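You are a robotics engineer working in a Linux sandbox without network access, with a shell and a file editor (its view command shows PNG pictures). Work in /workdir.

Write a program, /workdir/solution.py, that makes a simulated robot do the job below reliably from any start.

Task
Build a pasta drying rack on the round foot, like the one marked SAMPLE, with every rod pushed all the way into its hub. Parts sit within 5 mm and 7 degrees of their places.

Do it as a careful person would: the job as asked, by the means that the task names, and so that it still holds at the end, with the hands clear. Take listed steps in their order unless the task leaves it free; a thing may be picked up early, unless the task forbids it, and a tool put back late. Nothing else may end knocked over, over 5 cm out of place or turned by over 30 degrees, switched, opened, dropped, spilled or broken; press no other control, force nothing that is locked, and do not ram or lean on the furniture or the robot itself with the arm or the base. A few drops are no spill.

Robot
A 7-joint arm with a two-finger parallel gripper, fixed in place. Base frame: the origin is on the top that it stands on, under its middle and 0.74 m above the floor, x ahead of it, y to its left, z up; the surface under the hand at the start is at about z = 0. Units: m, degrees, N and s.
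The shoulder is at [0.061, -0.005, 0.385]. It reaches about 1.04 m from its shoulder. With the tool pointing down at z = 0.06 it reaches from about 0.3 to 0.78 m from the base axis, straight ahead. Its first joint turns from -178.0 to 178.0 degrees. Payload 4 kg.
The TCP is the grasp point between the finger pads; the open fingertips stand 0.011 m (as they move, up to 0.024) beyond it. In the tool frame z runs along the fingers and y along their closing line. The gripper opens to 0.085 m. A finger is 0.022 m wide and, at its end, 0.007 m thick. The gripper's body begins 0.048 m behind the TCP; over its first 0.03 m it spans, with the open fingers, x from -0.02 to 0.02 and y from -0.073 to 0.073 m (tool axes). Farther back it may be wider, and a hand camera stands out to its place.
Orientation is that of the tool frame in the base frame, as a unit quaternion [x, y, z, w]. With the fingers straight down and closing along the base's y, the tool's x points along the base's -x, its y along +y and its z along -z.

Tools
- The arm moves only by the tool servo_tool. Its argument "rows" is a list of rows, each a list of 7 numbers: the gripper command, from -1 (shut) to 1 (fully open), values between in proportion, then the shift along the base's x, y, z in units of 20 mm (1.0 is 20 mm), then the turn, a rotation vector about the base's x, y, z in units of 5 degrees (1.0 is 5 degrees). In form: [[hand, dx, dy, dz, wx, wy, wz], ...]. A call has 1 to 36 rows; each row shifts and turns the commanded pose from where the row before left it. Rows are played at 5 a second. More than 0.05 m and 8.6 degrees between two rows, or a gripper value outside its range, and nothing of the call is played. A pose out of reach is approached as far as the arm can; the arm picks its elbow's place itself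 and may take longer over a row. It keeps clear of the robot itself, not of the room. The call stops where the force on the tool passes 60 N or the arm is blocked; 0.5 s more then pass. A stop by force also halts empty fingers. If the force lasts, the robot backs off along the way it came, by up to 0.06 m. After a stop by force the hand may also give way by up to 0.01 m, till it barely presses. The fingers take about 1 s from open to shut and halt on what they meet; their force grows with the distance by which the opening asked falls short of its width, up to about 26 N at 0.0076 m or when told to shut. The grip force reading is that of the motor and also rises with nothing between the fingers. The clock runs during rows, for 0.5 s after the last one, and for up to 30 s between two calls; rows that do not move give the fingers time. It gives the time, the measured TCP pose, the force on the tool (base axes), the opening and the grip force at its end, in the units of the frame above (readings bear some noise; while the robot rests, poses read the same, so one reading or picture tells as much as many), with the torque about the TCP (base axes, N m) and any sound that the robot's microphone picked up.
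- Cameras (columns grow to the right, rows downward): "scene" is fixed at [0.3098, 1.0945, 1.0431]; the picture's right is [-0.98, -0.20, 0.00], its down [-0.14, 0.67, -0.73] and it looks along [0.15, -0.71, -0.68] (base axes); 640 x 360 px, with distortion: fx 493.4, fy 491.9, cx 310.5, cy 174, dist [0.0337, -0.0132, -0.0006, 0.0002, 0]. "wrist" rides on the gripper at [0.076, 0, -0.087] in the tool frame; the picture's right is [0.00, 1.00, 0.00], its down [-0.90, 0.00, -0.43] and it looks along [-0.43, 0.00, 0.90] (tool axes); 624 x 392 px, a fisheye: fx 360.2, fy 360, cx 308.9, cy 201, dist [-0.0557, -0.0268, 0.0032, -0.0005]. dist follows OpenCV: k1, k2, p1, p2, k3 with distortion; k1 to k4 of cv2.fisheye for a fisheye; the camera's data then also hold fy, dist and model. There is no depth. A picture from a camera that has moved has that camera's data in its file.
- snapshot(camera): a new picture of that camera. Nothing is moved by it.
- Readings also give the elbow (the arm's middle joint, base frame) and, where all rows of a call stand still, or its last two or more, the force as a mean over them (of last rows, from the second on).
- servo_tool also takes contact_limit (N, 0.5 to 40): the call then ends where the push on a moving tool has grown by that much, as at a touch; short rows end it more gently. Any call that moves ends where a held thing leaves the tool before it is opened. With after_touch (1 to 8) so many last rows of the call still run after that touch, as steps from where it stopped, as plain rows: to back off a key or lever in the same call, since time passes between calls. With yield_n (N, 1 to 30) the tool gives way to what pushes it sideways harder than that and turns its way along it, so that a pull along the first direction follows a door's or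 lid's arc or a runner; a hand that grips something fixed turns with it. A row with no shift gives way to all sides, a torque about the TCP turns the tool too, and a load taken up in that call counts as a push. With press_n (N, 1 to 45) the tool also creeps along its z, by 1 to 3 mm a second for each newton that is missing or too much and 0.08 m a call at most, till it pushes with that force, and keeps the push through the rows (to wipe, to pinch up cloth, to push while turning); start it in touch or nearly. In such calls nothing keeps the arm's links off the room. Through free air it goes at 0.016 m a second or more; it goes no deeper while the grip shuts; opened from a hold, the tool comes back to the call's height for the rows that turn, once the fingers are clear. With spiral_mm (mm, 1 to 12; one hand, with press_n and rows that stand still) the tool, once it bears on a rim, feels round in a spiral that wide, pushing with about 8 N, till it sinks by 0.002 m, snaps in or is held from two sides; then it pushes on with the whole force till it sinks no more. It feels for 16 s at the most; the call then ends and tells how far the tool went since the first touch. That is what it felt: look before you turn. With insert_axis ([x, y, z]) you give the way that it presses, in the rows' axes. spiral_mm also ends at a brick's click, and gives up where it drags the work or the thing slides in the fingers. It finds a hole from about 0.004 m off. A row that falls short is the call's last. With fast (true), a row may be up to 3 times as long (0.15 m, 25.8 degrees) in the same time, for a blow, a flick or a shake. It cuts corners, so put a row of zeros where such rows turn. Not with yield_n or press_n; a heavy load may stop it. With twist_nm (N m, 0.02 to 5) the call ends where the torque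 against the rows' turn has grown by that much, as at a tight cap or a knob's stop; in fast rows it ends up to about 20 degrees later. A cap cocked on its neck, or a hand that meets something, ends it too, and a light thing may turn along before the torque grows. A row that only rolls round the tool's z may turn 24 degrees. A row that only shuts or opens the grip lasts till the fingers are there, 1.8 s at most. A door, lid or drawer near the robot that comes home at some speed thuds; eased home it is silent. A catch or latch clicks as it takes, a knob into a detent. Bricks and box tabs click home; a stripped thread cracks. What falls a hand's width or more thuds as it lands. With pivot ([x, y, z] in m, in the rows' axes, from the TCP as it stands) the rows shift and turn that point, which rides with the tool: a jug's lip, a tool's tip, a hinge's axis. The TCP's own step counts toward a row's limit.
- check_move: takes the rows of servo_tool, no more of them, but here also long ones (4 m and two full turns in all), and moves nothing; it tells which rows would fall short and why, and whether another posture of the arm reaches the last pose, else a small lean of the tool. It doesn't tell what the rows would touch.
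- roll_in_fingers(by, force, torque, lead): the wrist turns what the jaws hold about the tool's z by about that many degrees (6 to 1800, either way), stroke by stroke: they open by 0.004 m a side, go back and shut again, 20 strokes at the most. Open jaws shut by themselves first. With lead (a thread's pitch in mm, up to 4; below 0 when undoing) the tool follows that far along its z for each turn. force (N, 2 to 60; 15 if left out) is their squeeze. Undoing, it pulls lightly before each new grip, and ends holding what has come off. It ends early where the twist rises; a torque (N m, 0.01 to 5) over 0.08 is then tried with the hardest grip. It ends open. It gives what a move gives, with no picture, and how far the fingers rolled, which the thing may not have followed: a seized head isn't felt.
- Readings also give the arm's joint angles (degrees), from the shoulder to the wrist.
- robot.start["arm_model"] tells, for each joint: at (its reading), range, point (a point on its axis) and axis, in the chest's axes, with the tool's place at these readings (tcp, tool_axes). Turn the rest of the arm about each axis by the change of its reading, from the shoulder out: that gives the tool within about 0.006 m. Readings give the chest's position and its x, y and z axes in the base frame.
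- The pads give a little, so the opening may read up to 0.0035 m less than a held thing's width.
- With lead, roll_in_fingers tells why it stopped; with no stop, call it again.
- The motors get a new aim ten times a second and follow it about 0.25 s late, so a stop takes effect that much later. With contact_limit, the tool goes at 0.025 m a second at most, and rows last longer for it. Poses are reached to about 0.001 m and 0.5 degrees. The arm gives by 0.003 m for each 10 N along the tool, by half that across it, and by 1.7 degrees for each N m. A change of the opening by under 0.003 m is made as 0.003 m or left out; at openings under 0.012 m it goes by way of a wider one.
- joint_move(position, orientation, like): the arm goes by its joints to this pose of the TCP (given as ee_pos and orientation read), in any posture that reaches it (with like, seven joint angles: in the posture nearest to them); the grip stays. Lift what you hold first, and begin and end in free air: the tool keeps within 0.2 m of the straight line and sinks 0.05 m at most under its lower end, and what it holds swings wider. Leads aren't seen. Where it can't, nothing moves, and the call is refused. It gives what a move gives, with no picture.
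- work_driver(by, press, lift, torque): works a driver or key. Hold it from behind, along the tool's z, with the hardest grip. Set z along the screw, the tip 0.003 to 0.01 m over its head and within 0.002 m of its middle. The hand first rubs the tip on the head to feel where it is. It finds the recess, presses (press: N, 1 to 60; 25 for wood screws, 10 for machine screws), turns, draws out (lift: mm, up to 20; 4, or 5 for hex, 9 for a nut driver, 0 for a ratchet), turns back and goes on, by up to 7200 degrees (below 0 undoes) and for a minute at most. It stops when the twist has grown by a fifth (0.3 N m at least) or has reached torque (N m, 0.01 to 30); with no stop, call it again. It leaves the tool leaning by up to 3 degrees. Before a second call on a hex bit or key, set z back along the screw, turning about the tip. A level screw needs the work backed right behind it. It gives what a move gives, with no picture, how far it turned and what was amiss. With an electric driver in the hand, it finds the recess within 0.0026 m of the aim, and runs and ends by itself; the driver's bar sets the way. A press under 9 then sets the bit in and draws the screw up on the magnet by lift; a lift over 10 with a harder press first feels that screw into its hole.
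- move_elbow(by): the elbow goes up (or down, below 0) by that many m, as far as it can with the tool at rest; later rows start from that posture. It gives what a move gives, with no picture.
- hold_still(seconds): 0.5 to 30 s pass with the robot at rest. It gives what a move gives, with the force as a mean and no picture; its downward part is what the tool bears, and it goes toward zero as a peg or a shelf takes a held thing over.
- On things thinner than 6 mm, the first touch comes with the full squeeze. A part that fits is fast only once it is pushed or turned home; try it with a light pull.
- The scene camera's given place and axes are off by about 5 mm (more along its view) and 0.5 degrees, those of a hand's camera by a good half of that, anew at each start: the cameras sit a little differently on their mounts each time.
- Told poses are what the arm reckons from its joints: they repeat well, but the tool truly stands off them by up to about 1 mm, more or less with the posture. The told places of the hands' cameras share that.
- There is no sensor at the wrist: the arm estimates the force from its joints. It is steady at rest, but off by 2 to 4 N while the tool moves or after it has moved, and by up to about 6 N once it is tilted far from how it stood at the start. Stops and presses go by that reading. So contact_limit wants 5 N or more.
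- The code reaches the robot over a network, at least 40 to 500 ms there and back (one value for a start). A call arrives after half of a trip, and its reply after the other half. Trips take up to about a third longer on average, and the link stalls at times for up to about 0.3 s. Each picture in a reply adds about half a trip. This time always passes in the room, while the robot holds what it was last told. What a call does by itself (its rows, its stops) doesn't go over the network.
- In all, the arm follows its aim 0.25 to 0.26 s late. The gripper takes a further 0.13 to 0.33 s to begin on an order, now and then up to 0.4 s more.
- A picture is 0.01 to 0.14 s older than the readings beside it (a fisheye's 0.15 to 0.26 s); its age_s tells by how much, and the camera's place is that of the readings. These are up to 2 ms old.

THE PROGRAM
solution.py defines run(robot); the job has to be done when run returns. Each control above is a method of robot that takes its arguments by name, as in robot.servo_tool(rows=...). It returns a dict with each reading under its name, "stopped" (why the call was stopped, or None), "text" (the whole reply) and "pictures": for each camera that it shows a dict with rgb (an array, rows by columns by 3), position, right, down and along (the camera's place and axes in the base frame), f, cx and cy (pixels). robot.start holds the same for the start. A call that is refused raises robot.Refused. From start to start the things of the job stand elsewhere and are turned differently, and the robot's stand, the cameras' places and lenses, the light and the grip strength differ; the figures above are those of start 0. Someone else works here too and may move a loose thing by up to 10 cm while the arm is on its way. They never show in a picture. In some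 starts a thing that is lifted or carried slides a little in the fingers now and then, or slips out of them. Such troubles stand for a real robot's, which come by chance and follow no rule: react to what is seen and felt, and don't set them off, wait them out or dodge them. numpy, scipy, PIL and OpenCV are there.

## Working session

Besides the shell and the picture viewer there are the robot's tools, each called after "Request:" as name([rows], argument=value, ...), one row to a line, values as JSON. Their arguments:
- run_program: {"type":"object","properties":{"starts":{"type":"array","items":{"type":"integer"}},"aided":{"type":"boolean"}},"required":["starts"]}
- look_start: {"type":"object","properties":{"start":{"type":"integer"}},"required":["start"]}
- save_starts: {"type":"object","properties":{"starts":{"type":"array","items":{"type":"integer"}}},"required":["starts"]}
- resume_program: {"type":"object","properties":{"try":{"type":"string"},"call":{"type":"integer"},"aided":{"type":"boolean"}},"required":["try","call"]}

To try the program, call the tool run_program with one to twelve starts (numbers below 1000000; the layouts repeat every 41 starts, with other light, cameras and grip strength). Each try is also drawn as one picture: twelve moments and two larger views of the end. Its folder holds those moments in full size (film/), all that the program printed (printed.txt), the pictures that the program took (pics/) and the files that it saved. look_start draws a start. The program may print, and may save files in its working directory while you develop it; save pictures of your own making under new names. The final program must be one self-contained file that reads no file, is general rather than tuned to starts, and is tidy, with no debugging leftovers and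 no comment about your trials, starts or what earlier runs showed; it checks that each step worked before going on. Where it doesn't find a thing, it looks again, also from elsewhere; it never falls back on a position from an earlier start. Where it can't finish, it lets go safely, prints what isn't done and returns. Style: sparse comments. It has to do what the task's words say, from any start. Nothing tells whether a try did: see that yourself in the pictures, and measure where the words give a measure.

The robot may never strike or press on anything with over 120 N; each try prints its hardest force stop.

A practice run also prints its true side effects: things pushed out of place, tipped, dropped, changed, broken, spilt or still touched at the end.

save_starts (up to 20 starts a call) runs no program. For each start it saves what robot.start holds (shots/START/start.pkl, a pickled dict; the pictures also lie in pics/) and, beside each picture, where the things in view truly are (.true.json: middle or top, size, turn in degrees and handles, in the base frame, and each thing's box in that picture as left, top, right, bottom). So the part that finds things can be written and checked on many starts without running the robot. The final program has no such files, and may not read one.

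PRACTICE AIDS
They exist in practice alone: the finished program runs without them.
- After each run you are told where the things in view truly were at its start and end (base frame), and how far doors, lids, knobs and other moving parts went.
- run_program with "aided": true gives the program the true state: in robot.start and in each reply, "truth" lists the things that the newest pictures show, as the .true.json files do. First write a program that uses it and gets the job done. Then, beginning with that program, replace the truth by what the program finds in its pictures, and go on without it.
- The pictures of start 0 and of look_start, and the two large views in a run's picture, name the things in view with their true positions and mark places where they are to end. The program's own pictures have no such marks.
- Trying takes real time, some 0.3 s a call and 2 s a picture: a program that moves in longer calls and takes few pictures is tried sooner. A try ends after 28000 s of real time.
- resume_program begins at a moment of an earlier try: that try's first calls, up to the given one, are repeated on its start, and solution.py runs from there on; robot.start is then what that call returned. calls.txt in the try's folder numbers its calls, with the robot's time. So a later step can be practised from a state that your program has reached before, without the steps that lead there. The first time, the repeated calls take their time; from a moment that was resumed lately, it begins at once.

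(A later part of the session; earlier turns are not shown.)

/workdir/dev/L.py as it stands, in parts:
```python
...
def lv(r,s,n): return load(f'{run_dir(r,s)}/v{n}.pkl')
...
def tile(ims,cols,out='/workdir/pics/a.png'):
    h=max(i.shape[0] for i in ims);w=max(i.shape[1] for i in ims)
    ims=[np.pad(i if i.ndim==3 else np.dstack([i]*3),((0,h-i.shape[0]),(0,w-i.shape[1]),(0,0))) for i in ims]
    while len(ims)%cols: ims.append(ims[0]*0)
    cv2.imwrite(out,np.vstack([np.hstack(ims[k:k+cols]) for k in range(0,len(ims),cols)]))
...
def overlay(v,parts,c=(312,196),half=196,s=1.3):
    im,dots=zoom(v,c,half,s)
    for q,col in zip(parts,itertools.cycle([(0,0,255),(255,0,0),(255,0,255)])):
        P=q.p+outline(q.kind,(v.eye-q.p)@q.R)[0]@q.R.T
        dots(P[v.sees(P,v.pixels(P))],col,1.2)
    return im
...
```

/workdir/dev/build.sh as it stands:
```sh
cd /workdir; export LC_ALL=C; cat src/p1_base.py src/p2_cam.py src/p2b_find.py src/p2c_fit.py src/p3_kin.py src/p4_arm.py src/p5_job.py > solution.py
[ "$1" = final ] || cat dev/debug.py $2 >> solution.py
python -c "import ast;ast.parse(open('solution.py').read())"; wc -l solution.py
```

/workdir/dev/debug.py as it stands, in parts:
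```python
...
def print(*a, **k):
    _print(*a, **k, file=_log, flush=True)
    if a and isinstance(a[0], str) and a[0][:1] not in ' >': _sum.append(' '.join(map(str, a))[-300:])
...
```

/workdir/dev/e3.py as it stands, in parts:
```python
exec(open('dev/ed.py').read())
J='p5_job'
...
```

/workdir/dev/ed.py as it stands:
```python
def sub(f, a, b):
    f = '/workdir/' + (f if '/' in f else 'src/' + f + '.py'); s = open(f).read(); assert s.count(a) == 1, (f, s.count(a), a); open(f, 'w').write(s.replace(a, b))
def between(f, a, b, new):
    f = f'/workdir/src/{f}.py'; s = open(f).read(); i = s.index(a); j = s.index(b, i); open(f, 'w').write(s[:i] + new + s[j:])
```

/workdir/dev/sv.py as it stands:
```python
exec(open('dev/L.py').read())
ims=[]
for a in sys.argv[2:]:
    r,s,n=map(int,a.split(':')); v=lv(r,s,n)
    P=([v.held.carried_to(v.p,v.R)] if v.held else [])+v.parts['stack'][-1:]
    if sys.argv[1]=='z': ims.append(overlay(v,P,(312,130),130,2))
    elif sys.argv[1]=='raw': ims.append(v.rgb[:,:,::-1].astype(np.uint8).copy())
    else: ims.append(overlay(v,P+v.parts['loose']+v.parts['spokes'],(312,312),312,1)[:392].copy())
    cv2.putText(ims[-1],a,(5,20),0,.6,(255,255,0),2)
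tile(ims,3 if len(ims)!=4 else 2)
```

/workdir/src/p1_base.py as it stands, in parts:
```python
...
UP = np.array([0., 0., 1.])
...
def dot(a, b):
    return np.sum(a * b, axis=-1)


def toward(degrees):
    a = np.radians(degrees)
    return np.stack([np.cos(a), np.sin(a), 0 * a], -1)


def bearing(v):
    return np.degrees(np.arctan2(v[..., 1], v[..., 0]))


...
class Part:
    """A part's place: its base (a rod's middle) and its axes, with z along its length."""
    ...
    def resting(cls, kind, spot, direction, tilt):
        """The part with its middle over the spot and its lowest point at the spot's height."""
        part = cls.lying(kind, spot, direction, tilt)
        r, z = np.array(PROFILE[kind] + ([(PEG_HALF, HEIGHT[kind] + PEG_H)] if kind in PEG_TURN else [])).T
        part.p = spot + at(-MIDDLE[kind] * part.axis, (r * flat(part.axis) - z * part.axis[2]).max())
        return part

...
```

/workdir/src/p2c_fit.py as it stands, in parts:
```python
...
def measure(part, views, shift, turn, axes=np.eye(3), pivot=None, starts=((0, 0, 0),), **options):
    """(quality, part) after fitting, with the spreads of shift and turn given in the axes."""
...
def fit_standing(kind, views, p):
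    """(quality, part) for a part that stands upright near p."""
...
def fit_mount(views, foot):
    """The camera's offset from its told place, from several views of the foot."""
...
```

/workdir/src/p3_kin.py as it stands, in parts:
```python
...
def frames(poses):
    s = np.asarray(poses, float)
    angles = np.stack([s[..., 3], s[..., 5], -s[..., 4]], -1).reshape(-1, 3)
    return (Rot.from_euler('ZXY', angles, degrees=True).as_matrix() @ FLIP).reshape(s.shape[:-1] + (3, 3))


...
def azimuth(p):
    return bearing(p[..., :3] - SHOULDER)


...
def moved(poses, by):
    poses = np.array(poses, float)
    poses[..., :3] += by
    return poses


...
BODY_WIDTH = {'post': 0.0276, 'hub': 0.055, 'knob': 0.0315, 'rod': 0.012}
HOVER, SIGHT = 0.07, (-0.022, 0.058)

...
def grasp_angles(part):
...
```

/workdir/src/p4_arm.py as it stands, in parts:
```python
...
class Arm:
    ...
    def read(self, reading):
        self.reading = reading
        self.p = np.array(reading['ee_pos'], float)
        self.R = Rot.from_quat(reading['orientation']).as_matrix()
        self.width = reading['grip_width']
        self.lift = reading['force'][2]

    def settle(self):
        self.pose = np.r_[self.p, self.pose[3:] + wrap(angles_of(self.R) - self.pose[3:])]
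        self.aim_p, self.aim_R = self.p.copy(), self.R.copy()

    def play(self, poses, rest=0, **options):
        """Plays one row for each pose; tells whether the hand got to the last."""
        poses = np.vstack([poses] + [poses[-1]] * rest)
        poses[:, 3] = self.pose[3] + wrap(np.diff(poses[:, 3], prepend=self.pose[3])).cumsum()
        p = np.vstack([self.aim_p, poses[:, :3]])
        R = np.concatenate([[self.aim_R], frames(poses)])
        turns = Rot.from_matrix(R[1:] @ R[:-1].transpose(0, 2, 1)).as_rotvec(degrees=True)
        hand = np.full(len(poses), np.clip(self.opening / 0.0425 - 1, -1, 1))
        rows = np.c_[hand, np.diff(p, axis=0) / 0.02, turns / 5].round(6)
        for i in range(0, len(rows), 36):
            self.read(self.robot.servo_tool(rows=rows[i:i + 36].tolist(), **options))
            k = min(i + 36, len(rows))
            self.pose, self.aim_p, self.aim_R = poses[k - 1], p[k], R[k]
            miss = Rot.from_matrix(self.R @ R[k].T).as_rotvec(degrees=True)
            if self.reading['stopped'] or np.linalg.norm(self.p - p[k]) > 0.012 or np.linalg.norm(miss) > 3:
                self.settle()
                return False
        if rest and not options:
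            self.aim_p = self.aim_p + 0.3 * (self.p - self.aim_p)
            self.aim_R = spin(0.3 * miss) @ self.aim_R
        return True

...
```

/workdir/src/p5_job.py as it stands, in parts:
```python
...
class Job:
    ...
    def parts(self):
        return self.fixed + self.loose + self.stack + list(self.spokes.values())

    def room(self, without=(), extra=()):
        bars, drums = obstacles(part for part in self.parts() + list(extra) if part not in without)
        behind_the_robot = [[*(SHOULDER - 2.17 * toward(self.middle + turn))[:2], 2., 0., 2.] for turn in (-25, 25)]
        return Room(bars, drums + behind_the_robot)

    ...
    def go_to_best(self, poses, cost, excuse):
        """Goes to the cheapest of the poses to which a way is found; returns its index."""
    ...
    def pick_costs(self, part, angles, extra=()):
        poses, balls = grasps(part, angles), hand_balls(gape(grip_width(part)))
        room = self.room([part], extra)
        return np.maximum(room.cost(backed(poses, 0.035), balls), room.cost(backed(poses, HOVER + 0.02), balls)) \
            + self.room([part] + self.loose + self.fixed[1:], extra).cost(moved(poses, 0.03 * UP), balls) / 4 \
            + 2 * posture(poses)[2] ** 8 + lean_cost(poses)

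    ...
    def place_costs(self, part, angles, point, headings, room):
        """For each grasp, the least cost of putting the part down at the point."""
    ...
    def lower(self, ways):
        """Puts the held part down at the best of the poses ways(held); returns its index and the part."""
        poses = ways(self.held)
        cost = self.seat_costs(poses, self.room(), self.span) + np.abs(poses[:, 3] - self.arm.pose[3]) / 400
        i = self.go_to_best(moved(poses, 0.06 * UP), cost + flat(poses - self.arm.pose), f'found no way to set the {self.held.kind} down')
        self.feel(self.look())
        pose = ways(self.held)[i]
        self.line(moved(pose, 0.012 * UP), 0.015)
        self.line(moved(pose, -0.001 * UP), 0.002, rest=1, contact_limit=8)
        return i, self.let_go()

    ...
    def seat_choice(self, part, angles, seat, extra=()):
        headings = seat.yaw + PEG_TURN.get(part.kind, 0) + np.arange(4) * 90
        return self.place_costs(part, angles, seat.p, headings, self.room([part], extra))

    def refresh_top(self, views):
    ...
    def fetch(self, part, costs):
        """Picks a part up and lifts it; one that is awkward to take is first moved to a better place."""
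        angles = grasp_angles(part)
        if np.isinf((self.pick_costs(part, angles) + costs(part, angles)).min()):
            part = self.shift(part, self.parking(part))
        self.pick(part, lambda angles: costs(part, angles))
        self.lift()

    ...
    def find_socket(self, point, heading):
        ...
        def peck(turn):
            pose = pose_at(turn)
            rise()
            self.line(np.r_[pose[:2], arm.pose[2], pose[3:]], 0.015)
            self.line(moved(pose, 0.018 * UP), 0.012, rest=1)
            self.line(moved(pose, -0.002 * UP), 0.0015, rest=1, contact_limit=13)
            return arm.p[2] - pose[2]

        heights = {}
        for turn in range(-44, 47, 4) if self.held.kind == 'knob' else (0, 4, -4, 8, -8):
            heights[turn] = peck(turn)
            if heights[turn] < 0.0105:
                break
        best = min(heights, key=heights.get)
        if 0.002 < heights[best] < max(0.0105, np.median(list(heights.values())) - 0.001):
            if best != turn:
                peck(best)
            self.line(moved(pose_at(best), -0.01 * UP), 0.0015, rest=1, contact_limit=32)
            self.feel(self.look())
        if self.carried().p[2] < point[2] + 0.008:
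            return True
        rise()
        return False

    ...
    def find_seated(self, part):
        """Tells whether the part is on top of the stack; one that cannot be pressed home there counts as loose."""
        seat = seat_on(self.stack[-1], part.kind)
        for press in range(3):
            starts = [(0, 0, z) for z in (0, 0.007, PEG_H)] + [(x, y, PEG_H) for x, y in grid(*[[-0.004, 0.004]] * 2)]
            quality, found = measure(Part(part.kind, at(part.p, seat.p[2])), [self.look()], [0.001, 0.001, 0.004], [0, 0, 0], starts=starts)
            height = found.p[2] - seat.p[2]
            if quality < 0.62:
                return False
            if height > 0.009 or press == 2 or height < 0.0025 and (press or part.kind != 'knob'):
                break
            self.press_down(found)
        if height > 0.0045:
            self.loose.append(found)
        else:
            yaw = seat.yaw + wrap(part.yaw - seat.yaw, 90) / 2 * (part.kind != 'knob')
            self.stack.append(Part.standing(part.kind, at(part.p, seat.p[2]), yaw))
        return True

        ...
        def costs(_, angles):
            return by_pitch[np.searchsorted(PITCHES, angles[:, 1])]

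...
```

```bash
cd /workdir && python3 - <<'E'
exec(open('dev/ed.py').read())
sub('src/p4_arm.py', """            if self.reading['stopped'] or np.linalg.norm(self.p - p[k]) > 0.012 or np.linalg.norm(miss) > 3:
                self.settle()
                return False
""", """            if self.reading['stopped'] or np.linalg.norm(self.p - p[k]) > 0.012 or np.linalg.norm(miss) > 3:
                # An arm that only gives under a load keeps its aim.
                if self.reading['stopped'] or np.linalg.norm(self.reading['force']) < 12:
                    self.settle()
                return False
""")
sub('src/p4_arm.py', """        self.lift = reading['force'][2]
""", "")
sub('src/p5_job.py', """        return self.place_costs(part, angles, seat.p, headings, self.room([part], extra))
""", """        slanted = np.abs(angles[:, 1]) > (23 if part.kind == 'knob' else 31)
        return self.place_costs(part, angles, seat.p, headings, self.room([part], extra)) + AWKWARD * slanted
""")
sub('src/p5_job.py', """        if np.isinf((self.pick_costs(part, angles) + costs(part, angles)).min()):
""", """        if (self.pick_costs(part, angles) + costs(part, angles)).min() > AWKWARD:
""")
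sub('src/p3_kin.py', "HOVER, SIGHT = 0.07, (-0.022, 0.058)", "HOVER, SIGHT, AWKWARD = 0.07, (-0.022, 0.058), 30.")
sub('src/p5_job.py', """        if 0.002 < heights[best] < max(0.0105, np.median(list(heights.values())) - 0.001):
            if best != turn:
                peck(best)
""", """        height = heights[best] if best == turn else peck(best)
        if 0.002 < height < max(0.0105, np.median(list(heights.values())) - 0.0015):
""")
sub('src/p5_job.py', """        i = self.go_to_best(moved(poses, 0.06 * UP), cost + flat""", """        if self.held.kind != 'rod':
            # A part that stays lying is easiest to stand up with its top toward the robot.
            cost += 2 * dot(frames(poses) @ self.held.axis, toward(azimuth(poses)))
        i = self.go_to_best(moved(poses, 0.06 * UP), cost + flat""")
sub('src/p5_job.py', "            if quality < 0.62:\n", "            if quality < (0.55 if part.kind == 'post' else 0.62):\n")
E
cat dev/restore.py
```

```text
def restore(robot, f):
    import os
    j = Job(robot); d = pickle.load(open(f, 'rb')); j.mount = d['mount']; _J[0] = j
    P = {g: [Part(*q[1:]) for q in d['parts'] if q[0] == g] for g in ('fixed', 'loose', 'stack', 'spokes')}
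    j.fixed, j.loose, j.stack = P['fixed'], P['loose'], P['stack']
    j.spokes = dict(zip(d.get('keys', [(l, h) for l in (2, 3, 4) for h in (0, 2, 1, 3)]), P['spokes']))
    for q, c in zip(j.loose, d.get('cradled', [q.kind == 'rod' for q in j.loose])): q.cradled = c
    j.held = d['held'] and Part(*d['held']); j.middle = d.get('middle', azimuth((j.stack or j.of_kind('foot'))[0].p))
    j.slots = [Part('rod', *s, cradled=True) for s in d.get('slots', [])]
    j.span = d.get('span', j.arm.width)
    for i in range(7):
        e = pickle.load(open(os.path.dirname(f) + f'/v{i}.pkl', 'rb')); j.maps.append(View(e, e['p'], e['R'], e['w'], j.mount))
    return j
```

```bash
cd /workdir && cat > dev/t5.py <<'E'
exec(open('dev/L.py').read())
v=lv(37,4,146)
j=Job.__new__(Job); j.fixed,j.loose,j.stack=v.parts['fixed'],[],v.parts['stack']; j.spokes=dict(enumerate(v.parts['spokes'])); j.middle=v.d['middle']; j.setbacks=0; j.rng=np.random.default_rng(0)
for kind in ('knob','hub','post'):
  for spot in (np.array([.16,.45,0]),np.array([.45,-.2,0])):
    out=[]
    for d in range(0,360,30):
        part=Part.resting(kind,spot,azimuth(spot)+d,90); j.loose=[part]
        a=grasp_angles(part)
        c=j.pick_costs(part,a)+j.place_costs(part,a,spot,azimuth(spot)+np.arange(0,360,30),j.room([part]))
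        out.append(f'{d}:{c.min():.1f}({a[c.argmin(),1]:.0f})')
    print(kind,spot,bearing(part.axis)-azimuth(spot),*out)
E
python dev/t5.py
```

```text
knob [0.16 0.45 0.  ] -29.999999999999986 0:3.2(-38) 30:2.3(-38) 60:11.3(0) 90:11.3(0) 120:11.3(0) 150:11.3(0) 180:11.3(0) 210:11.3(0) 240:11.3(0) 270:1.9(-38) 300:1.9(-38) 330:2.3(-38)
knob [ 0.45 -0.2   0.  ] -30.00000000000006 0:inf(-60) 30:3.3(-38) 60:3.2(-38) 90:inf(-60) 120:inf(-60) 150:inf(-60) 180:inf(-60) 210:14.6(-38) 240:13.9(-45) 270:inf(-60) 300:inf(-60) 330:inf(-60)
hub [0.16 0.45 0.  ] -29.999999999999986 0:2.8(-30) 30:2.3(-38) 60:4.2(-30) 90:11.3(0) 120:11.3(0) 150:11.3(0) 180:11.3(0) 210:11.3(0) 240:11.3(0) 270:1.9(-38) 300:1.9(-38) 330:2.3(-38)
hub [ 0.45 -0.2   0.  ] -30.00000000000006 0:inf(-60) 30:3.8(-38) 60:3.6(-38) 90:inf(-60) 120:inf(-60) 150:inf(-60) 180:inf(-60) 210:15.1(-38) 240:13.9(-45) 270:inf(-60) 300:inf(-60) 330:inf(-60)
post [0.16 0.45 0.  ] -29.999999999999986 0:3.2(-38) 30:2.4(-38) 60:11.3(0) 90:11.3(0) 120:11.3(0) 150:11.3(0) 180:11.3(0) 210:11.3(0) 240:11.3(0) 270:1.9(-38) 300:1.9(-38) 330:2.4(-38)
post [ 0.45 -0.2   0.  ] -30.00000000000006 0:inf(-52) 30:3.2(-38) 60:3.1(-38) 90:inf(-52) 120:inf(-52) 150:inf(-52) 180:inf(-52) 210:14.7(-38) 240:13.7(-45) 270:inf(-52) 300:inf(-52) 330:inf(-52)
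```

```bash
cd /workdir && python3 - <<'E'
exec(open('dev/ed.py').read())
sub('src/p5_job.py', """            # A part that stays lying is easiest to stand up with its top toward the robot.
            cost += 2 * dot(""", """            # A part that stays lying is easiest to stand up with its top away from the robot.
            cost -= 2 * dot(""")
E
bash dev/build.sh
```

```text
1889 solution.py
```

Request:
run_program(starts=[16,17,19,20,21,22,23,24])

```text
start 16: the program ran to its end; ended at 1134 s after 623 calls; force stops 0; side effects: none; picture: runs/038_start16/film.png
truly, at the start (base frame, m): round rack foot middle [0.485, 0.158, 0.02], turned 126.0 degrees; rack post middle [0.404, 0.304, 0.083], turned 51.0 degrees; rack hub middle [0.411, -0.025, 0.031], turned 101.0 degrees; drying rod middle [0.789, -0.12, 0.018], turned 118.0 degrees; drying rod middle [0.775, -0.094, 0.018], turned 118.0 degrees; drying rod middle [0.76, -0.065, 0.018], turned 118.0 degrees; drying rod middle [0.745, -0.037, 0.018], turned 118.0 degrees; rack hub middle [0.669, 0.183, 0.031], turned 110.0 degrees; drying rod middle [0.73, -0.009, 0.018], turned 118.0 degrees; drying rod middle [0.715, 0.02, 0.018], turned 118.0 degrees; drying rod middle [0.339, 0.361, 0.018], turned 124.0 degrees; drying rod middle [0.321, 0.388, 0.018], turned 124.0 degrees; rack hub middle [0.312, 0.085, 0.031], turned 135.0 degrees; drying rod middle [0.303, 0.414, 0.018], turned 124.0 degrees; drying rod middle [0.285, 0.441, 0.018], turned 124.0 degrees; drying rod middle [0.267, 0.467, 0.018], turned 124.0 degrees
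truly, at the end (base frame, m): round rack foot middle [0.486, 0.157, 0.02], turned 127.0 degrees; rack post middle [0.486, 0.157, 0.107], turned 37.0 degrees; rack hub middle [0.487, 0.158, 0.296], turned -83.0 degrees; drying rod middle [0.574, 0.169, 0.292], turned -82.0 degrees; drying rod middle [0.476, 0.246, 0.292], turned 8.0 degrees; drying rod middle [0.405, 0.191, 0.247], turned 69.0 degrees; drying rod middle [0.452, 0.076, 0.246], turned 157.0 degrees; rack hub middle [0.486, 0.157, 0.205], turned 127.0 degrees; drying rod middle [0.539, 0.087, 0.2], turned -143.0 degrees; drying rod middle [0.416, 0.104, 0.2], turned 127.0 degrees; drying rod middle [0.557, 0.211, 0.2], turned -53.0 degrees; drying rod middle [0.433, 0.228, 0.2], turned 37.0 degrees; rack hub middle [0.487, 0.158, 0.251], turned 157.0 degrees; drying rod middle [0.52, 0.239, 0.246], turned -22.0 degrees; drying rod middle [0.568, 0.124, 0.246], turned -112.0 degrees; drying rod middle [0.497, 0.07, 0.292], turned -173.0 degrees
the rod slid in the fingers. | The rack is built. | END 1133.9 pics 138

start 17: the program ran to its end; ended at 1564 s after 756 calls; force stops 0; side effects: dryer hub0 on the floor; dryer rod0 on the floor; dryer rod3 on the floor; dryer rod5 on the floor; dryer rod10 on the floor; dryer rod11 on the floor; picture: runs/038_start17/film.png
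truly, at the start (base frame, m): round rack foot middle [0.546, -0.245, 0.02], turned 148.0 degrees; rack post middle [0.523, -0.404, 0.083], turned 159.0 degrees; rack hub middle [0.39, -0.152, 0.031], turned 55.0 degrees; drying rod middle [0.363, -0.639, 0.018], turned 54.0 degrees; drying rod middle [0.38, -0.614, 0.018], turned 54.0 degrees; drying rod middle [0.399, -0.588, 0.018], turned 54.0 degrees; drying rod middle [0.418, -0.562, 0.018], turned 54.0 degrees; rack hub middle [0.381, -0.252, 0.031], turned -44.0 degrees; drying rod middle [0.437, -0.536, 0.018], turned 54.0 degrees; drying rod middle [0.455, -0.51, 0.018], turned 54.0 degrees; drying rod middle [0.595, -0.035, 0.018], turned 118.0 degrees; drying rod middle [0.58, -0.007, 0.018], turned 118.0 degrees; rack hub middle [0.328, 0.01, 0.031], turned -146.0 degrees; drying rod middle [0.565, 0.021, 0.018], turned 118.0 degrees; drying rod middle [0.55, 0.049, 0.018], turned 118.0 degrees; drying rod middle [0.535, 0.077, 0.018], turned 118.0 degrees
truly, at the end (base frame, m): round rack foot middle [0.55, -0.246, 0.02], turned 148.0 degrees; rack post middle [0.55, -0.246, 0.107], turned 148.0 degrees; rack hub middle [0.865, -0.493, -0.712], turned 69.0 degrees; drying rod middle [0.792, -0.815, -0.734], turned 14.0 degrees; drying rod middle [0.657, -0.23, 0.016], turned 18.0 degrees; drying rod middle [0.59, -0.324, 0.006], turned -60.0 degrees; drying rod middle [1.294, -0.569, -0.734], turned -15.0 degrees; rack hub middle [0.55, -0.246, 0.205], turned 58.0 degrees; drying rod middle [0.427, -0.417, 0.006], turned 28.0 degrees; drying rod middle [1.802, -0.317, -0.734], turned 178.0 degrees; drying rod middle [0.598, -0.171, 0.2], turned -34.0 degrees; drying rod middle [0.501, -0.321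, 0.199], turned 147.0 degrees; rack hub middle [0.667, -0.319, 0.028], turned 99.0 degrees; drying rod middle [0.474, -0.201, 0.2], turned 59.0 degrees; drying rod middle [0.517, -0.879, 0.006], turned -114.0 degrees; drying rod middle [0.526, -0.455, -0.734], turned -47.0 degrees
the fingers missed the hub. | a rod is not where it was. | a rod is not where it was. | the rack was not found again. | the rack was not found again. | the rack was not found again. | the rack was not found again. | the rack was not found again. | the rack was not found again. | Giving up: too many setbacks. | Not in place: a rod of hub 2, a rod of hub 2, a rod of hub 3. | END 1564.3 pics 211

start 19: the program ran to its end; ended at 1258 s after 704 calls; force stops 0; side effects: none; picture: runs/038_start19/film.png
truly, at the start (base frame, m): round rack foot middle [0.5, -0.104, 0.02], turned 121.0 degrees; rack post middle [0.662, -0.173, 0.083], turned 8.0 degrees; rack hub middle [0.649, -0.084, 0.031], turned -174.0 degrees; drying rod middle [0.717, -0.412, 0.018], turned 89.0 degrees; drying rod middle [0.718, -0.382, 0.018], turned 89.0 degrees; drying rod middle [0.719, -0.35, 0.018], turned 89.0 degrees; drying rod middle [0.719, -0.318, 0.018], turned 89.0 degrees; rack hub middle [0.603, 0.144, 0.031], turned -109.0 degrees; drying rod middle [0.72, -0.286, 0.018], turned 89.0 degrees; drying rod middle [0.721, -0.254, 0.018], turned 89.0 degrees; drying rod middle [0.483, 0.188, 0.018], turned 124.0 degrees; drying rod middle [0.465, 0.215, 0.018], turned 124.0 degrees; rack hub middle [0.339, -0.121, 0.031], turned 35.0 degrees; drying rod middle [0.447, 0.241, 0.018], turned 124.0 degrees; drying rod middle [0.43, 0.268, 0.018], turned 124.0 degrees; drying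 rod middle [0.412, 0.294, 0.018], turned 124.0 degrees
truly, at the end (base frame, m): round rack foot middle [0.505, -0.075, 0.02], turned 126.0 degrees; rack post middle [0.505, -0.075, 0.107], turned 36.0 degrees; rack hub middle [0.506, -0.075, 0.205], turned -144.0 degrees; drying rod middle [0.418, -0.083, 0.293], turned 95.0 degrees; drying rod middle [0.498, 0.013, 0.293], turned 6.0 degrees; drying rod middle [0.426, -0.039, 0.246], turned 67.0 degrees; drying rod middle [0.541, 0.006, 0.246], turned -23.0 degrees; rack hub middle [0.506, -0.075, 0.296], turned -84.0 degrees; drying rod middle [0.558, -0.146, 0.2], turned -142.0 degrees; drying rod middle [0.434, -0.126, 0.2], turned 126.0 degrees; drying rod middle [0.577, -0.023, 0.2], turned -54.0 degrees; drying rod middle [0.454, -0.003, 0.2], turned 35.0 degrees; rack hub middle [0.506, -0.075, 0.251], turned -114.0 degrees; drying rod middle [0.469, -0.155, 0.246], turned 155.0 degrees; drying rod middle [0.587, -0.109, 0.246], turned -112.0 degrees; drying rod middle [0.515, -0.163, 0.292], turned -175.0 degrees
the fingers missed the hub. | the rod slid in the fingers. | The rack is built. | END 1257.7 pics 153

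start 20: the program ran to its end; ended at 446 s after 228 calls; force stops 0; side effects: none; picture: runs/038_start20/film.png
truly, at the start (base frame, m): round rack foot middle [0.296, 0.254, 0.02], turned -35.0 degrees; rack post middle [0.478, 0.15, 0.083], turned 75.0 degrees; rack hub middle [0.453, 0.3, 0.031], turned 56.0 degrees; drying rod middle [0.645, -0.06, 0.018], turned 138.0 degrees; drying rod middle [0.623, -0.04, 0.018], turned 138.0 degrees; drying rod middle [0.599, -0.019, 0.018], turned 138.0 degrees; drying rod middle [0.575, 0.002, 0.018], turned 138.0 degrees; rack hub middle [0.387, 0.086, 0.031], turned 53.0 degrees; drying rod middle [0.551, 0.024, 0.018], turned 138.0 degrees; drying rod middle [0.527, 0.045, 0.018], turned 138.0 degrees; drying rod middle [0.187, 0.384, 0.018], turned 123.0 degrees; drying rod middle [0.17, 0.411, 0.018], turned 123.0 degrees; rack hub middle [0.031, 0.277, 0.031], turned -4.0 degrees; drying rod middle [0.152, 0.438, 0.018], turned 123.0 degrees; drying rod middle [0.135, 0.465, 0.018], turned 123.0 degrees; drying rod middle [0.117, 0.492, 0.018], turned 123.0 degrees
truly, at the end (base frame, m): round rack foot middle [0.296, 0.254, 0.02], turned -35.0 degrees; rack post middle [0.478, 0.15, 0.083], turned 75.0 degrees; rack hub middle [0.453, 0.3, 0.031], turned 56.0 degrees; drying rod middle [0.645, -0.06, 0.018], turned 138.0 degrees; drying rod middle [0.623, -0.04, 0.018], turned 138.0 degrees; drying rod middle [0.599, -0.019, 0.018], turned 138.0 degrees; drying rod middle [0.575, 0.002, 0.018], turned 138.0 degrees; rack hub middle [0.387, 0.086, 0.031], turned 53.0 degrees; drying rod middle [0.551, 0.024, 0.018], turned 138.0 degrees; drying rod middle [0.527, 0.045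, 0.018], turned 138.0 degrees; drying rod middle [0.187, 0.384, 0.018], turned 123.0 degrees; drying rod middle [0.17, 0.411, 0.018], turned 123.0 degrees; rack hub middle [0.031, 0.277, 0.031], turned -4.0 degrees; drying rod middle [0.152, 0.438, 0.018], turned 123.0 degrees; drying rod middle [0.135, 0.465, 0.018], turned 123.0 degrees; drying rod middle [0.117, 0.492, 0.018], turned 123.0 degrees
the sample and the two cradles of rods were not all found. | the sample and the two cradles of rods were not all found. | the sample and the two cradles of rods were not all found. | the sample and the two cradles of rods were not all found. | the sample and the two cradles of rods were not all found. | the sample and the two cradles of rods were not all found. | the sample and the two cradles of rods were not all found. | the sample and the two cradles of rods were not all found. | Giving up: too many setbacks. | Not in place: foot, post, hub, a rod of hub 1, a rod of hub 1, a rod of hub 1, a rod of hub 1, hub, a rod of hub 2, a rod of hub 2, a rod of hub 2, a rod of hub 2, hub, a rod of hub 3, a rod of hub 3, a rod of hub 3, a rod of hub 3, knob. | END 446.2 pics 104

start 21: the program ran to its end; ended at 1469 s after 743 calls; force stops 0; side effects: none; picture: runs/038_start21/film.png
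truly, at the start (base frame, m): round rack foot middle [0.458, 0.135, 0.02], turned 20.0 degrees; rack post middle [0.556, -0.076, 0.083], turned 9.0 degrees; rack hub middle [0.569, 0.294, 0.031], turned -22.0 degrees; drying rod middle [0.777, -0.043, 0.018], turned 150.0 degrees; drying rod middle [0.751, -0.028, 0.018], turned 150.0 degrees; drying rod middle [0.723, -0.012, 0.018], turned 150.0 degrees; drying rod middle [0.695, 0.004, 0.018], turned 150.0 degrees; rack hub middle [0.284, 0.541, 0.031], turned 79.0 degrees; drying rod middle [0.667, 0.02, 0.018], turned 150.0 degrees; drying rod middle [0.639, 0.036, 0.018], turned 150.0 degrees; drying rod middle [0.235, 0.356, 0.018], turned 122.0 degrees; drying rod middle [0.218, 0.383, 0.018], turned 122.0 degrees; rack hub middle [0.51, 0.38, 0.031], turned 27.0 degrees; drying rod middle [0.201, 0.41, 0.018], turned 122.0 degrees; drying rod middle [0.184, 0.437, 0.018], turned 122.0 degrees; drying rod middle [0.167, 0.464, 0.018], turned 122.0 degrees
truly, at the end (base frame, m): round rack foot middle [0.516, 0.163, 0.02], turned 19.0 degrees; rack post middle [0.517, 0.163, 0.107], turned -71.0 degrees; rack hub middle [0.517, 0.163, 0.205], turned -161.0 degrees; drying rod middle [0.45, 0.22, 0.246], turned 50.0 degrees; drying rod middle [0.582, 0.103, 0.246], turned -132.0 degrees; drying rod middle [0.434, 0.133, 0.2], turned 110.0 degrees; drying rod middle [0.601, 0.191, 0.2], turned -70.0 degrees; rack hub middle [0.517, 0.163, 0.296], turned -12.0 degrees; drying rod middle [0.488, 0.246, 0.2], turned 20.0 degrees; drying rod middle [0.544, 0.079, 0.2], turned -162.0 degrees; drying rod middle [0.575, 0.229, 0.246], turned -42.0 degrees; drying rod middle [0.459, 0.097, 0.246], turned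 139.0 degrees; rack hub middle [0.517, 0.163, 0.251], turned -41.0 degrees; drying rod middle [0.604, 0.146, 0.292], turned -100.0 degrees; drying rod middle [0.431, 0.179, 0.292], turned 81.0 degrees; drying rod middle [0.533, 0.25, 0.292], turned 170.0 degrees
the sample and the two cradles of rods were not all found. | the fingers missed the foot. | the rod slid in the fingers. | the rod slid in the fingers. | The rack is built. | END 1468.4 pics 185

start 22: the program ran to its end; ended at 1307 s after 714 calls; force stops 0; side effects: none; picture: runs/038_start22/film.png
truly, at the start (base frame, m): round rack foot middle [0.603, 0.212, 0.02], turned -132.0 degrees; rack post middle [0.75, 0.189, 0.083], turned -141.0 degrees; rack hub middle [0.433, 0.28, 0.031], turned -120.0 degrees; drying rod middle [0.774, -0.026, 0.018], turned 129.0 degrees; drying rod middle [0.755, -0.003, 0.018], turned 129.0 degrees; drying rod middle [0.735, 0.022, 0.018], turned 129.0 degrees; drying rod middle [0.714, 0.047, 0.018], turned 129.0 degrees; rack hub middle [0.465, 0.394, 0.031], turned -15.0 degrees; drying rod middle [0.694, 0.072, 0.018], turned 129.0 degrees; drying rod middle [0.674, 0.096, 0.018], turned 129.0 degrees; drying rod middle [0.288, 0.324, 0.018], turned 136.0 degrees; drying rod middle [0.265, 0.346, 0.018], turned 136.0 degrees; rack hub middle [0.154, 0.612, 0.031], turned 43.0 degrees; drying rod middle [0.242, 0.368, 0.018], turned 136.0 degrees; drying rod middle [0.219, 0.39, 0.018], turned 136.0 degrees; drying rod middle [0.195, 0.412, 0.018], turned 136.0 degrees
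truly, at the end (base frame, m): round rack foot middle [0.565, 0.21, 0.02], turned -126.0 degrees; rack post middle [0.565, 0.211, 0.107], turned -126.0 degrees; rack hub middle [0.565, 0.211, 0.205], turned -126.0 degrees; drying rod middle [0.478, 0.222, 0.246], turned 82.0 degrees; drying rod middle [0.575, 0.299, 0.246], turned -5.0 degrees; drying rod middle [0.636, 0.158, 0.2], turned -127.0 degrees; drying rod middle [0.495, 0.265, 0.2], turned 53.0 degrees; rack hub middle [0.566, 0.211, 0.251], turned -5.0 degrees; drying rod middle [0.513, 0.14, 0.2], turned 144.0 degrees; drying rod middle [0.616, 0.283, 0.2], turned -34.0 degrees; drying rod middle [0.556, 0.123, 0.246], turned 173.0 degrees; drying rod middle [0.653, 0.202, 0.246], turned -96.0 degrees; rack hub middle [0.565, 0.211, 0.296], turned -155.0 degrees; drying rod middle [0.531, 0.292, 0.292], turned 22.0 degrees; drying rod middle [0.601, 0.13, 0.292], turned -156.0 degrees; drying rod middle [0.485, 0.176, 0.292], turned 114.0 degrees
the hub slipped. | the rod slid in the fingers. | The rack is built. | END 1306.5 pics 160

start 23: the program ran to its end; ended at 1841 s after 860 calls; force stops 0; side effects: none; picture: runs/038_start23/film.png
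truly, at the start (base frame, m): round rack foot middle [0.439, -0.248, 0.02], turned 80.0 degrees; rack post middle [0.51, -0.385, 0.083], turned -93.0 degrees; rack hub middle [0.513, -0.097, 0.031], turned -17.0 degrees; drying rod middle [0.366, -0.651, 0.018], turned 101.0 degrees; drying rod middle [0.36, -0.621, 0.018], turned 101.0 degrees; drying rod middle [0.354, -0.59, 0.018], turned 101.0 degrees; drying rod middle [0.349, -0.558, 0.018], turned 101.0 degrees; rack hub middle [0.285, -0.242, 0.031], turned -61.0 degrees; drying rod middle [0.343, -0.527, 0.018], turned 101.0 degrees; drying rod middle [0.337, -0.495, 0.018], turned 101.0 degrees; drying rod middle [0.401, 0.004, 0.018], turned 92.0 degrees; drying rod middle [0.4, 0.036, 0.018], turned 92.0 degrees; rack hub middle [0.253, 0.154, 0.031], turned -28.0 degrees; drying rod middle [0.399, 0.068, 0.018], turned 92.0 degrees; drying rod middle [0.398, 0.1, 0.018], turned 92.0 degrees; drying rod middle [0.397, 0.132, 0.018], turned 92.0 degrees
truly, at the end (base frame, m): round rack foot middle [0.439, -0.247, 0.02], turned 81.0 degrees; rack post middle [0.439, -0.248, 0.107], turned -100.0 degrees; rack hub middle [0.44, -0.247, 0.205], turned 79.0 degrees; drying rod middle [0.496, -0.179, 0.292], turned 141.0 degrees; drying rod middle [0.372, -0.191, 0.292], turned 52.0 degrees; drying rod middle [0.357, -0.277, 0.246], turned 110.0 degrees; drying rod middle [0.409, -0.165, 0.246], turned 21.0 degrees; rack hub middle [0.44, -0.247, 0.296], turned 49.0 degrees; drying rod middle [0.469, -0.331, 0.246], turned -160.0 degrees; drying rod middle [0.353, -0.232, 0.2], turned 80.0 degrees; drying rod middle [0.454, -0.16, 0.2], turned 171.0 degrees; drying rod middle [0.527, -0.261, 0.2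], turned -98.0 degrees; rack hub middle [0.44, -0.247, 0.251], turned -161.0 degrees; drying rod middle [0.424, -0.334, 0.2], turned 170.0 degrees; drying rod middle [0.523, -0.217, 0.246], turned -69.0 degrees; drying rod middle [0.508, -0.304, 0.292], turned -128.0 degrees
the hub slipped. | the hub slipped. | the rod slid in the fingers. | the rod slid in the fingers. | the rod slid in the fingers. | the rod slid in the fingers. | the rack is not where it was. | a rod did not go all the way in. | The rack is built. | END 1840.1 pics 211

start 24: the program ran to its end; ended at 285 s after 186 calls; force stops 0; side effects: none; picture: runs/038_start24/film.png
truly, at the start (base frame, m): round rack foot middle [0.59, 0.146, 0.02], turned 51.0 degrees; rack post middle [0.522, -0.155, 0.083], turned 53.0 degrees; rack hub middle [0.438, 0.388, 0.031], turned -107.0 degrees; drying rod middle [0.696, -0.175, 0.018], turned 121.0 degrees; drying rod middle [0.68, -0.15, 0.018], turned 121.0 degrees; drying rod middle [0.664, -0.122, 0.018], turned 121.0 degrees; drying rod middle [0.647, -0.095, 0.018], turned 121.0 degrees; rack hub middle [0.335, 0.114, 0.031], turned 152.0 degrees; drying rod middle [0.63, -0.067, 0.018], turned 121.0 degrees; drying rod middle [0.614, -0.04, 0.018], turned 121.0 degrees; drying rod middle [0.317, 0.239, 0.018], turned 104.0 degrees; drying rod middle [0.309, 0.27, 0.018], turned 104.0 degrees; rack hub middle [0.461, 0.058, 0.031], turned -67.0 degrees; drying rod middle [0.301, 0.301, 0.018], turned 104.0 degrees; drying rod middle [0.293, 0.332, 0.018], turned 104.0 degrees; drying rod middle [0.286, 0.363, 0.018], turned 104.0 degrees
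truly, at the end (base frame, m): round rack foot middle [0.59, 0.146, 0.02], turned 51.0 degrees; rack post middle [0.522, -0.155, 0.083], turned 53.0 degrees; rack hub middle [0.438, 0.388, 0.031], turned -107.0 degrees; drying rod middle [0.696, -0.175, 0.018], turned 121.0 degrees; drying rod middle [0.68, -0.15, 0.018], turned 121.0 degrees; drying rod middle [0.664, -0.122, 0.018], turned 121.0 degrees; drying rod middle [0.647, -0.095, 0.018], turned 121.0 degrees; rack hub middle [0.335, 0.114, 0.031], turned 152.0 degrees; drying rod middle [0.63, -0.067, 0.018], turned 121.0 degrees; drying rod middle [0.614, -0.04, 0.018], turned 121.0 degrees; drying rod middle [0.317, 0.239, 0.018], turned 104.0 degrees; drying rod middle [0.309, 0.27, 0.018], turned 104.0 degrees; rack hub middle [0.461, 0.058, 0.031], turned -67.0 degrees; drying rod middle [0.301, 0.301, 0.018], turned 104.0 degrees; drying rod middle [0.293, 0.332, 0.018], turned 104.0 degrees; drying rod middle [0.286, 0.363, 0.018], turned 104.0 degrees
the pictures of the foot do not agree. | the pictures of the foot do not agree. | the pictures of the foot do not agree. | the pictures of the foot do not agree. | the pictures of the foot do not agree. | the pictures of the foot do not agree. | the pictures of the foot do not agree. | the pictures of the foot do not agree. | Giving up: too many setbacks. | Not in place: foot, post, hub, a rod of hub 1, a rod of hub 1, a rod of hub 1, a rod of hub 1, hub, a rod of hub 2, a rod of hub 2, a rod of hub 2, a rod of hub 2, hub, a rod of hub 3, a rod of hub 3, a rod of hub 3, a rod of hub 3, knob. | END 285.4 pics 82
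```

```bash
cd /workdir; head -30 runs/038_start24/log.txt | cut -c1-200; python dev/sv.py raw 038:20:0 038:20:3 038:20:4 038:24:0 038:24:8 038:24:10 038:21:0 038:21:3 038:21:4
```

```text
> survey t=0
> take_stock t=36
      m [v7] q0.39 foot[588.2 145.2  -0. ]y0.0 d[ 1.4 -2.6 -0. ] tilt 0.0
      m [v7] q0.53 foot[589.4 143.5  -0. ]y-0.0 d[-2.6 -2.  -0. ] tilt 0.0
      m [v8] q0.58 foot[588.1 144.4  -0. ]y-0.0 d[ 1.3 -3.4 -0. ] tilt 0.0
      m [v8] q0.59 foot[588.1 144.4  -0. ]y-0.0 d[-0.1 -4.1 -0. ] tilt 0.0
    elbow 0.018 [-1.2, 44.8, -30.6] [7.1, 41.9, -14.6] None
    elbow 0.021 [33.7, 53.9, 33.3] [26.4, 51.4, 19.8] None
Setback: the pictures of the foot do not agree.
> recover t=72
> take_stock t=74
      m [v16] q0.42 foot[588.3 144.5  -0. ]y-0.0 d[-0.6 -0.6 -0. ] tilt 0.0
      m [v16] q0.40 foot[591.1 146.9  -0. ]y-0.0 d[-0.9  0.7 -0. ] tilt 0.0
      m [v17] q0.58 foot[588.4 144.4  -0. ]y-0.0 d[-0.5 -0.7 -0. ] tilt 0.0
      m [v17] q0.58 foot[588.4 144.4  -0. ]y-0.0 d[-0.6 -4.1 -0. ] tilt 0.0
      m [v17] q0.20 foot[786.2 226.8   0. ]y-0.0 d[0.1 2.3 0. ] tilt 0.0
    elbow 0.012 [29.2, 52.4, 25.0] [24.9, 51.3, 17.2] None
Setback: the pictures of the foot do not agree.
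> recover t=97
> take_stock t=99
      m [v25] q0.50 foot[588.3 145.   -0. ]y-0.0 d[-0.9 -0.1 -0. ] tilt 0.0
      m [v25] q0.51 foot[588.3 144.2  -0. ]y-0.0 d[-3.7  0.2 -0. ] tilt 0.0
      m [v26] q0.56 foot[588.5 144.2  -0. ]y-0.0 d[-0.6 -0.9 -0. ] tilt 0.0
      m [v26] q0.54 foot[588.5 144.2  -0. ]y-0.0 d[-0.5 -3.5 -0. ] tilt 0.0
    elbow 0.029 [-5.9, 51.1, -34.0] [5.4, 46.6, -15.2] None
Setback: the pictures of the foot do not agree.
> recover t=123
> take_stock t=126
      m [v34] q0.43 foot[588.2 143.8  -0. ]y-0.0 d[-1.  -0.9 -0. ] tilt 0.0
      m [v34] q0.44 foot[591.7 144.9   0. ]y0.0 d[-0.3 -0.6  0. ] tilt 0.0
```

View /workdir/pics/a.png

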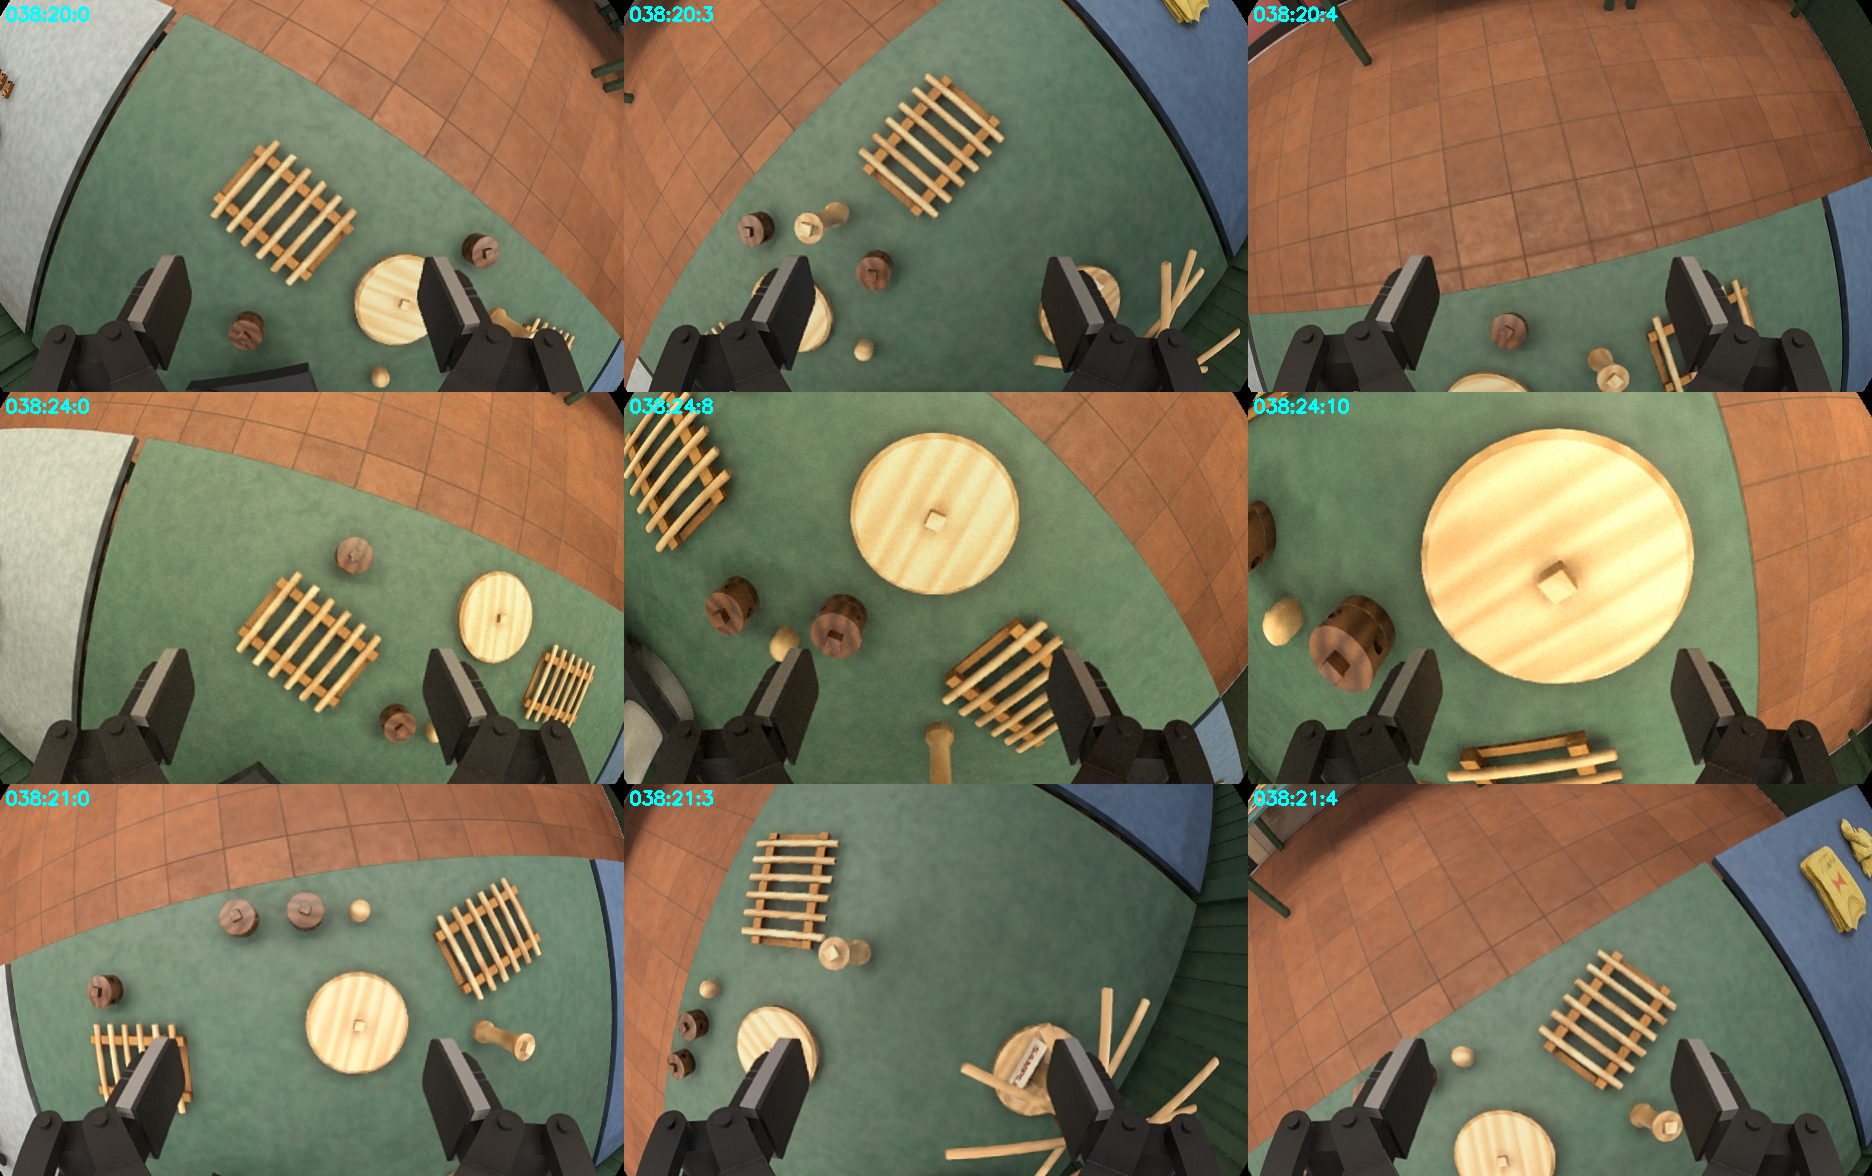

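```bash
cd /workdir && cat > dev/t5.py <<'E'
exec(open('dev/L.py').read())
V=[lv(38,24,n) for n in range(9,15)]
foot=[p for p in V[0].parts['loose'] if p.kind=='foot'][0]
q,m=fit_mount(V,foot); print(q,m)
ims=[]
for v in V:
    q,f=fit_standing('foot',[v],foot.p); print(q,f.p, v.eye, measure(f,[v],[.01,.01,.01],[0,0,0])[0],measure(f,[v],[.01,.01,.01],[0,0,0])[1].p)
q,f=fit_standing('foot',V,foot.p); print(q,f.p)
for v in V[:4]:
    ims.append(overlay(v,[f],f.p+[0,0,.02],150,2.6))
tile(ims,2)
print({k:V[0].lens[k] for k in ('f','fy','cx','cy','dist')})
E
python dev/t5.py
```

```text
0.4742268041237113 [-0.0001  0.0006 -0.0044 -0.0794 -0.1862 -0.0715]
0.979381443298969 [ 0.5893  0.1463 -0.    ] [0.569  0.2201 0.3296] 0.979381443298969 [ 0.5893  0.1462 -0.0004]
0.9690721649484536 [ 0.5901  0.1449 -0.    ] [0.5685 0.2198 0.2095] 0.9690721649484536 [ 0.5901  0.1448 -0.0003]
1.0 [0.5905 0.1445 0.    ] [0.6641 0.1659 0.2095] 1.0 [0.5905 0.1445 0.0002]
1.0 [0.5902 0.1449 0.    ] [0.6087 0.07   0.2098] 1.0 [0.5901 0.1449 0.0002]
1.0 [0.5899 0.1453 0.    ] [0.6096 0.0701 0.3297] 1.0 [0.5899 0.1453 0.0002]
1.0 [0.5903 0.1451 0.    ] [0.6634 0.1651 0.3301] 1.0 [0.5903 0.1451 0.0003]
0.5051546391752577 [ 0.5902  0.145  -0.    ]
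{'f': 360.2, 'fy': 360.0, 'cx': 308.9, 'cy': 201.0, 'dist': array([-0.0557, -0.0268,  0.0032, -0.0005])}
```

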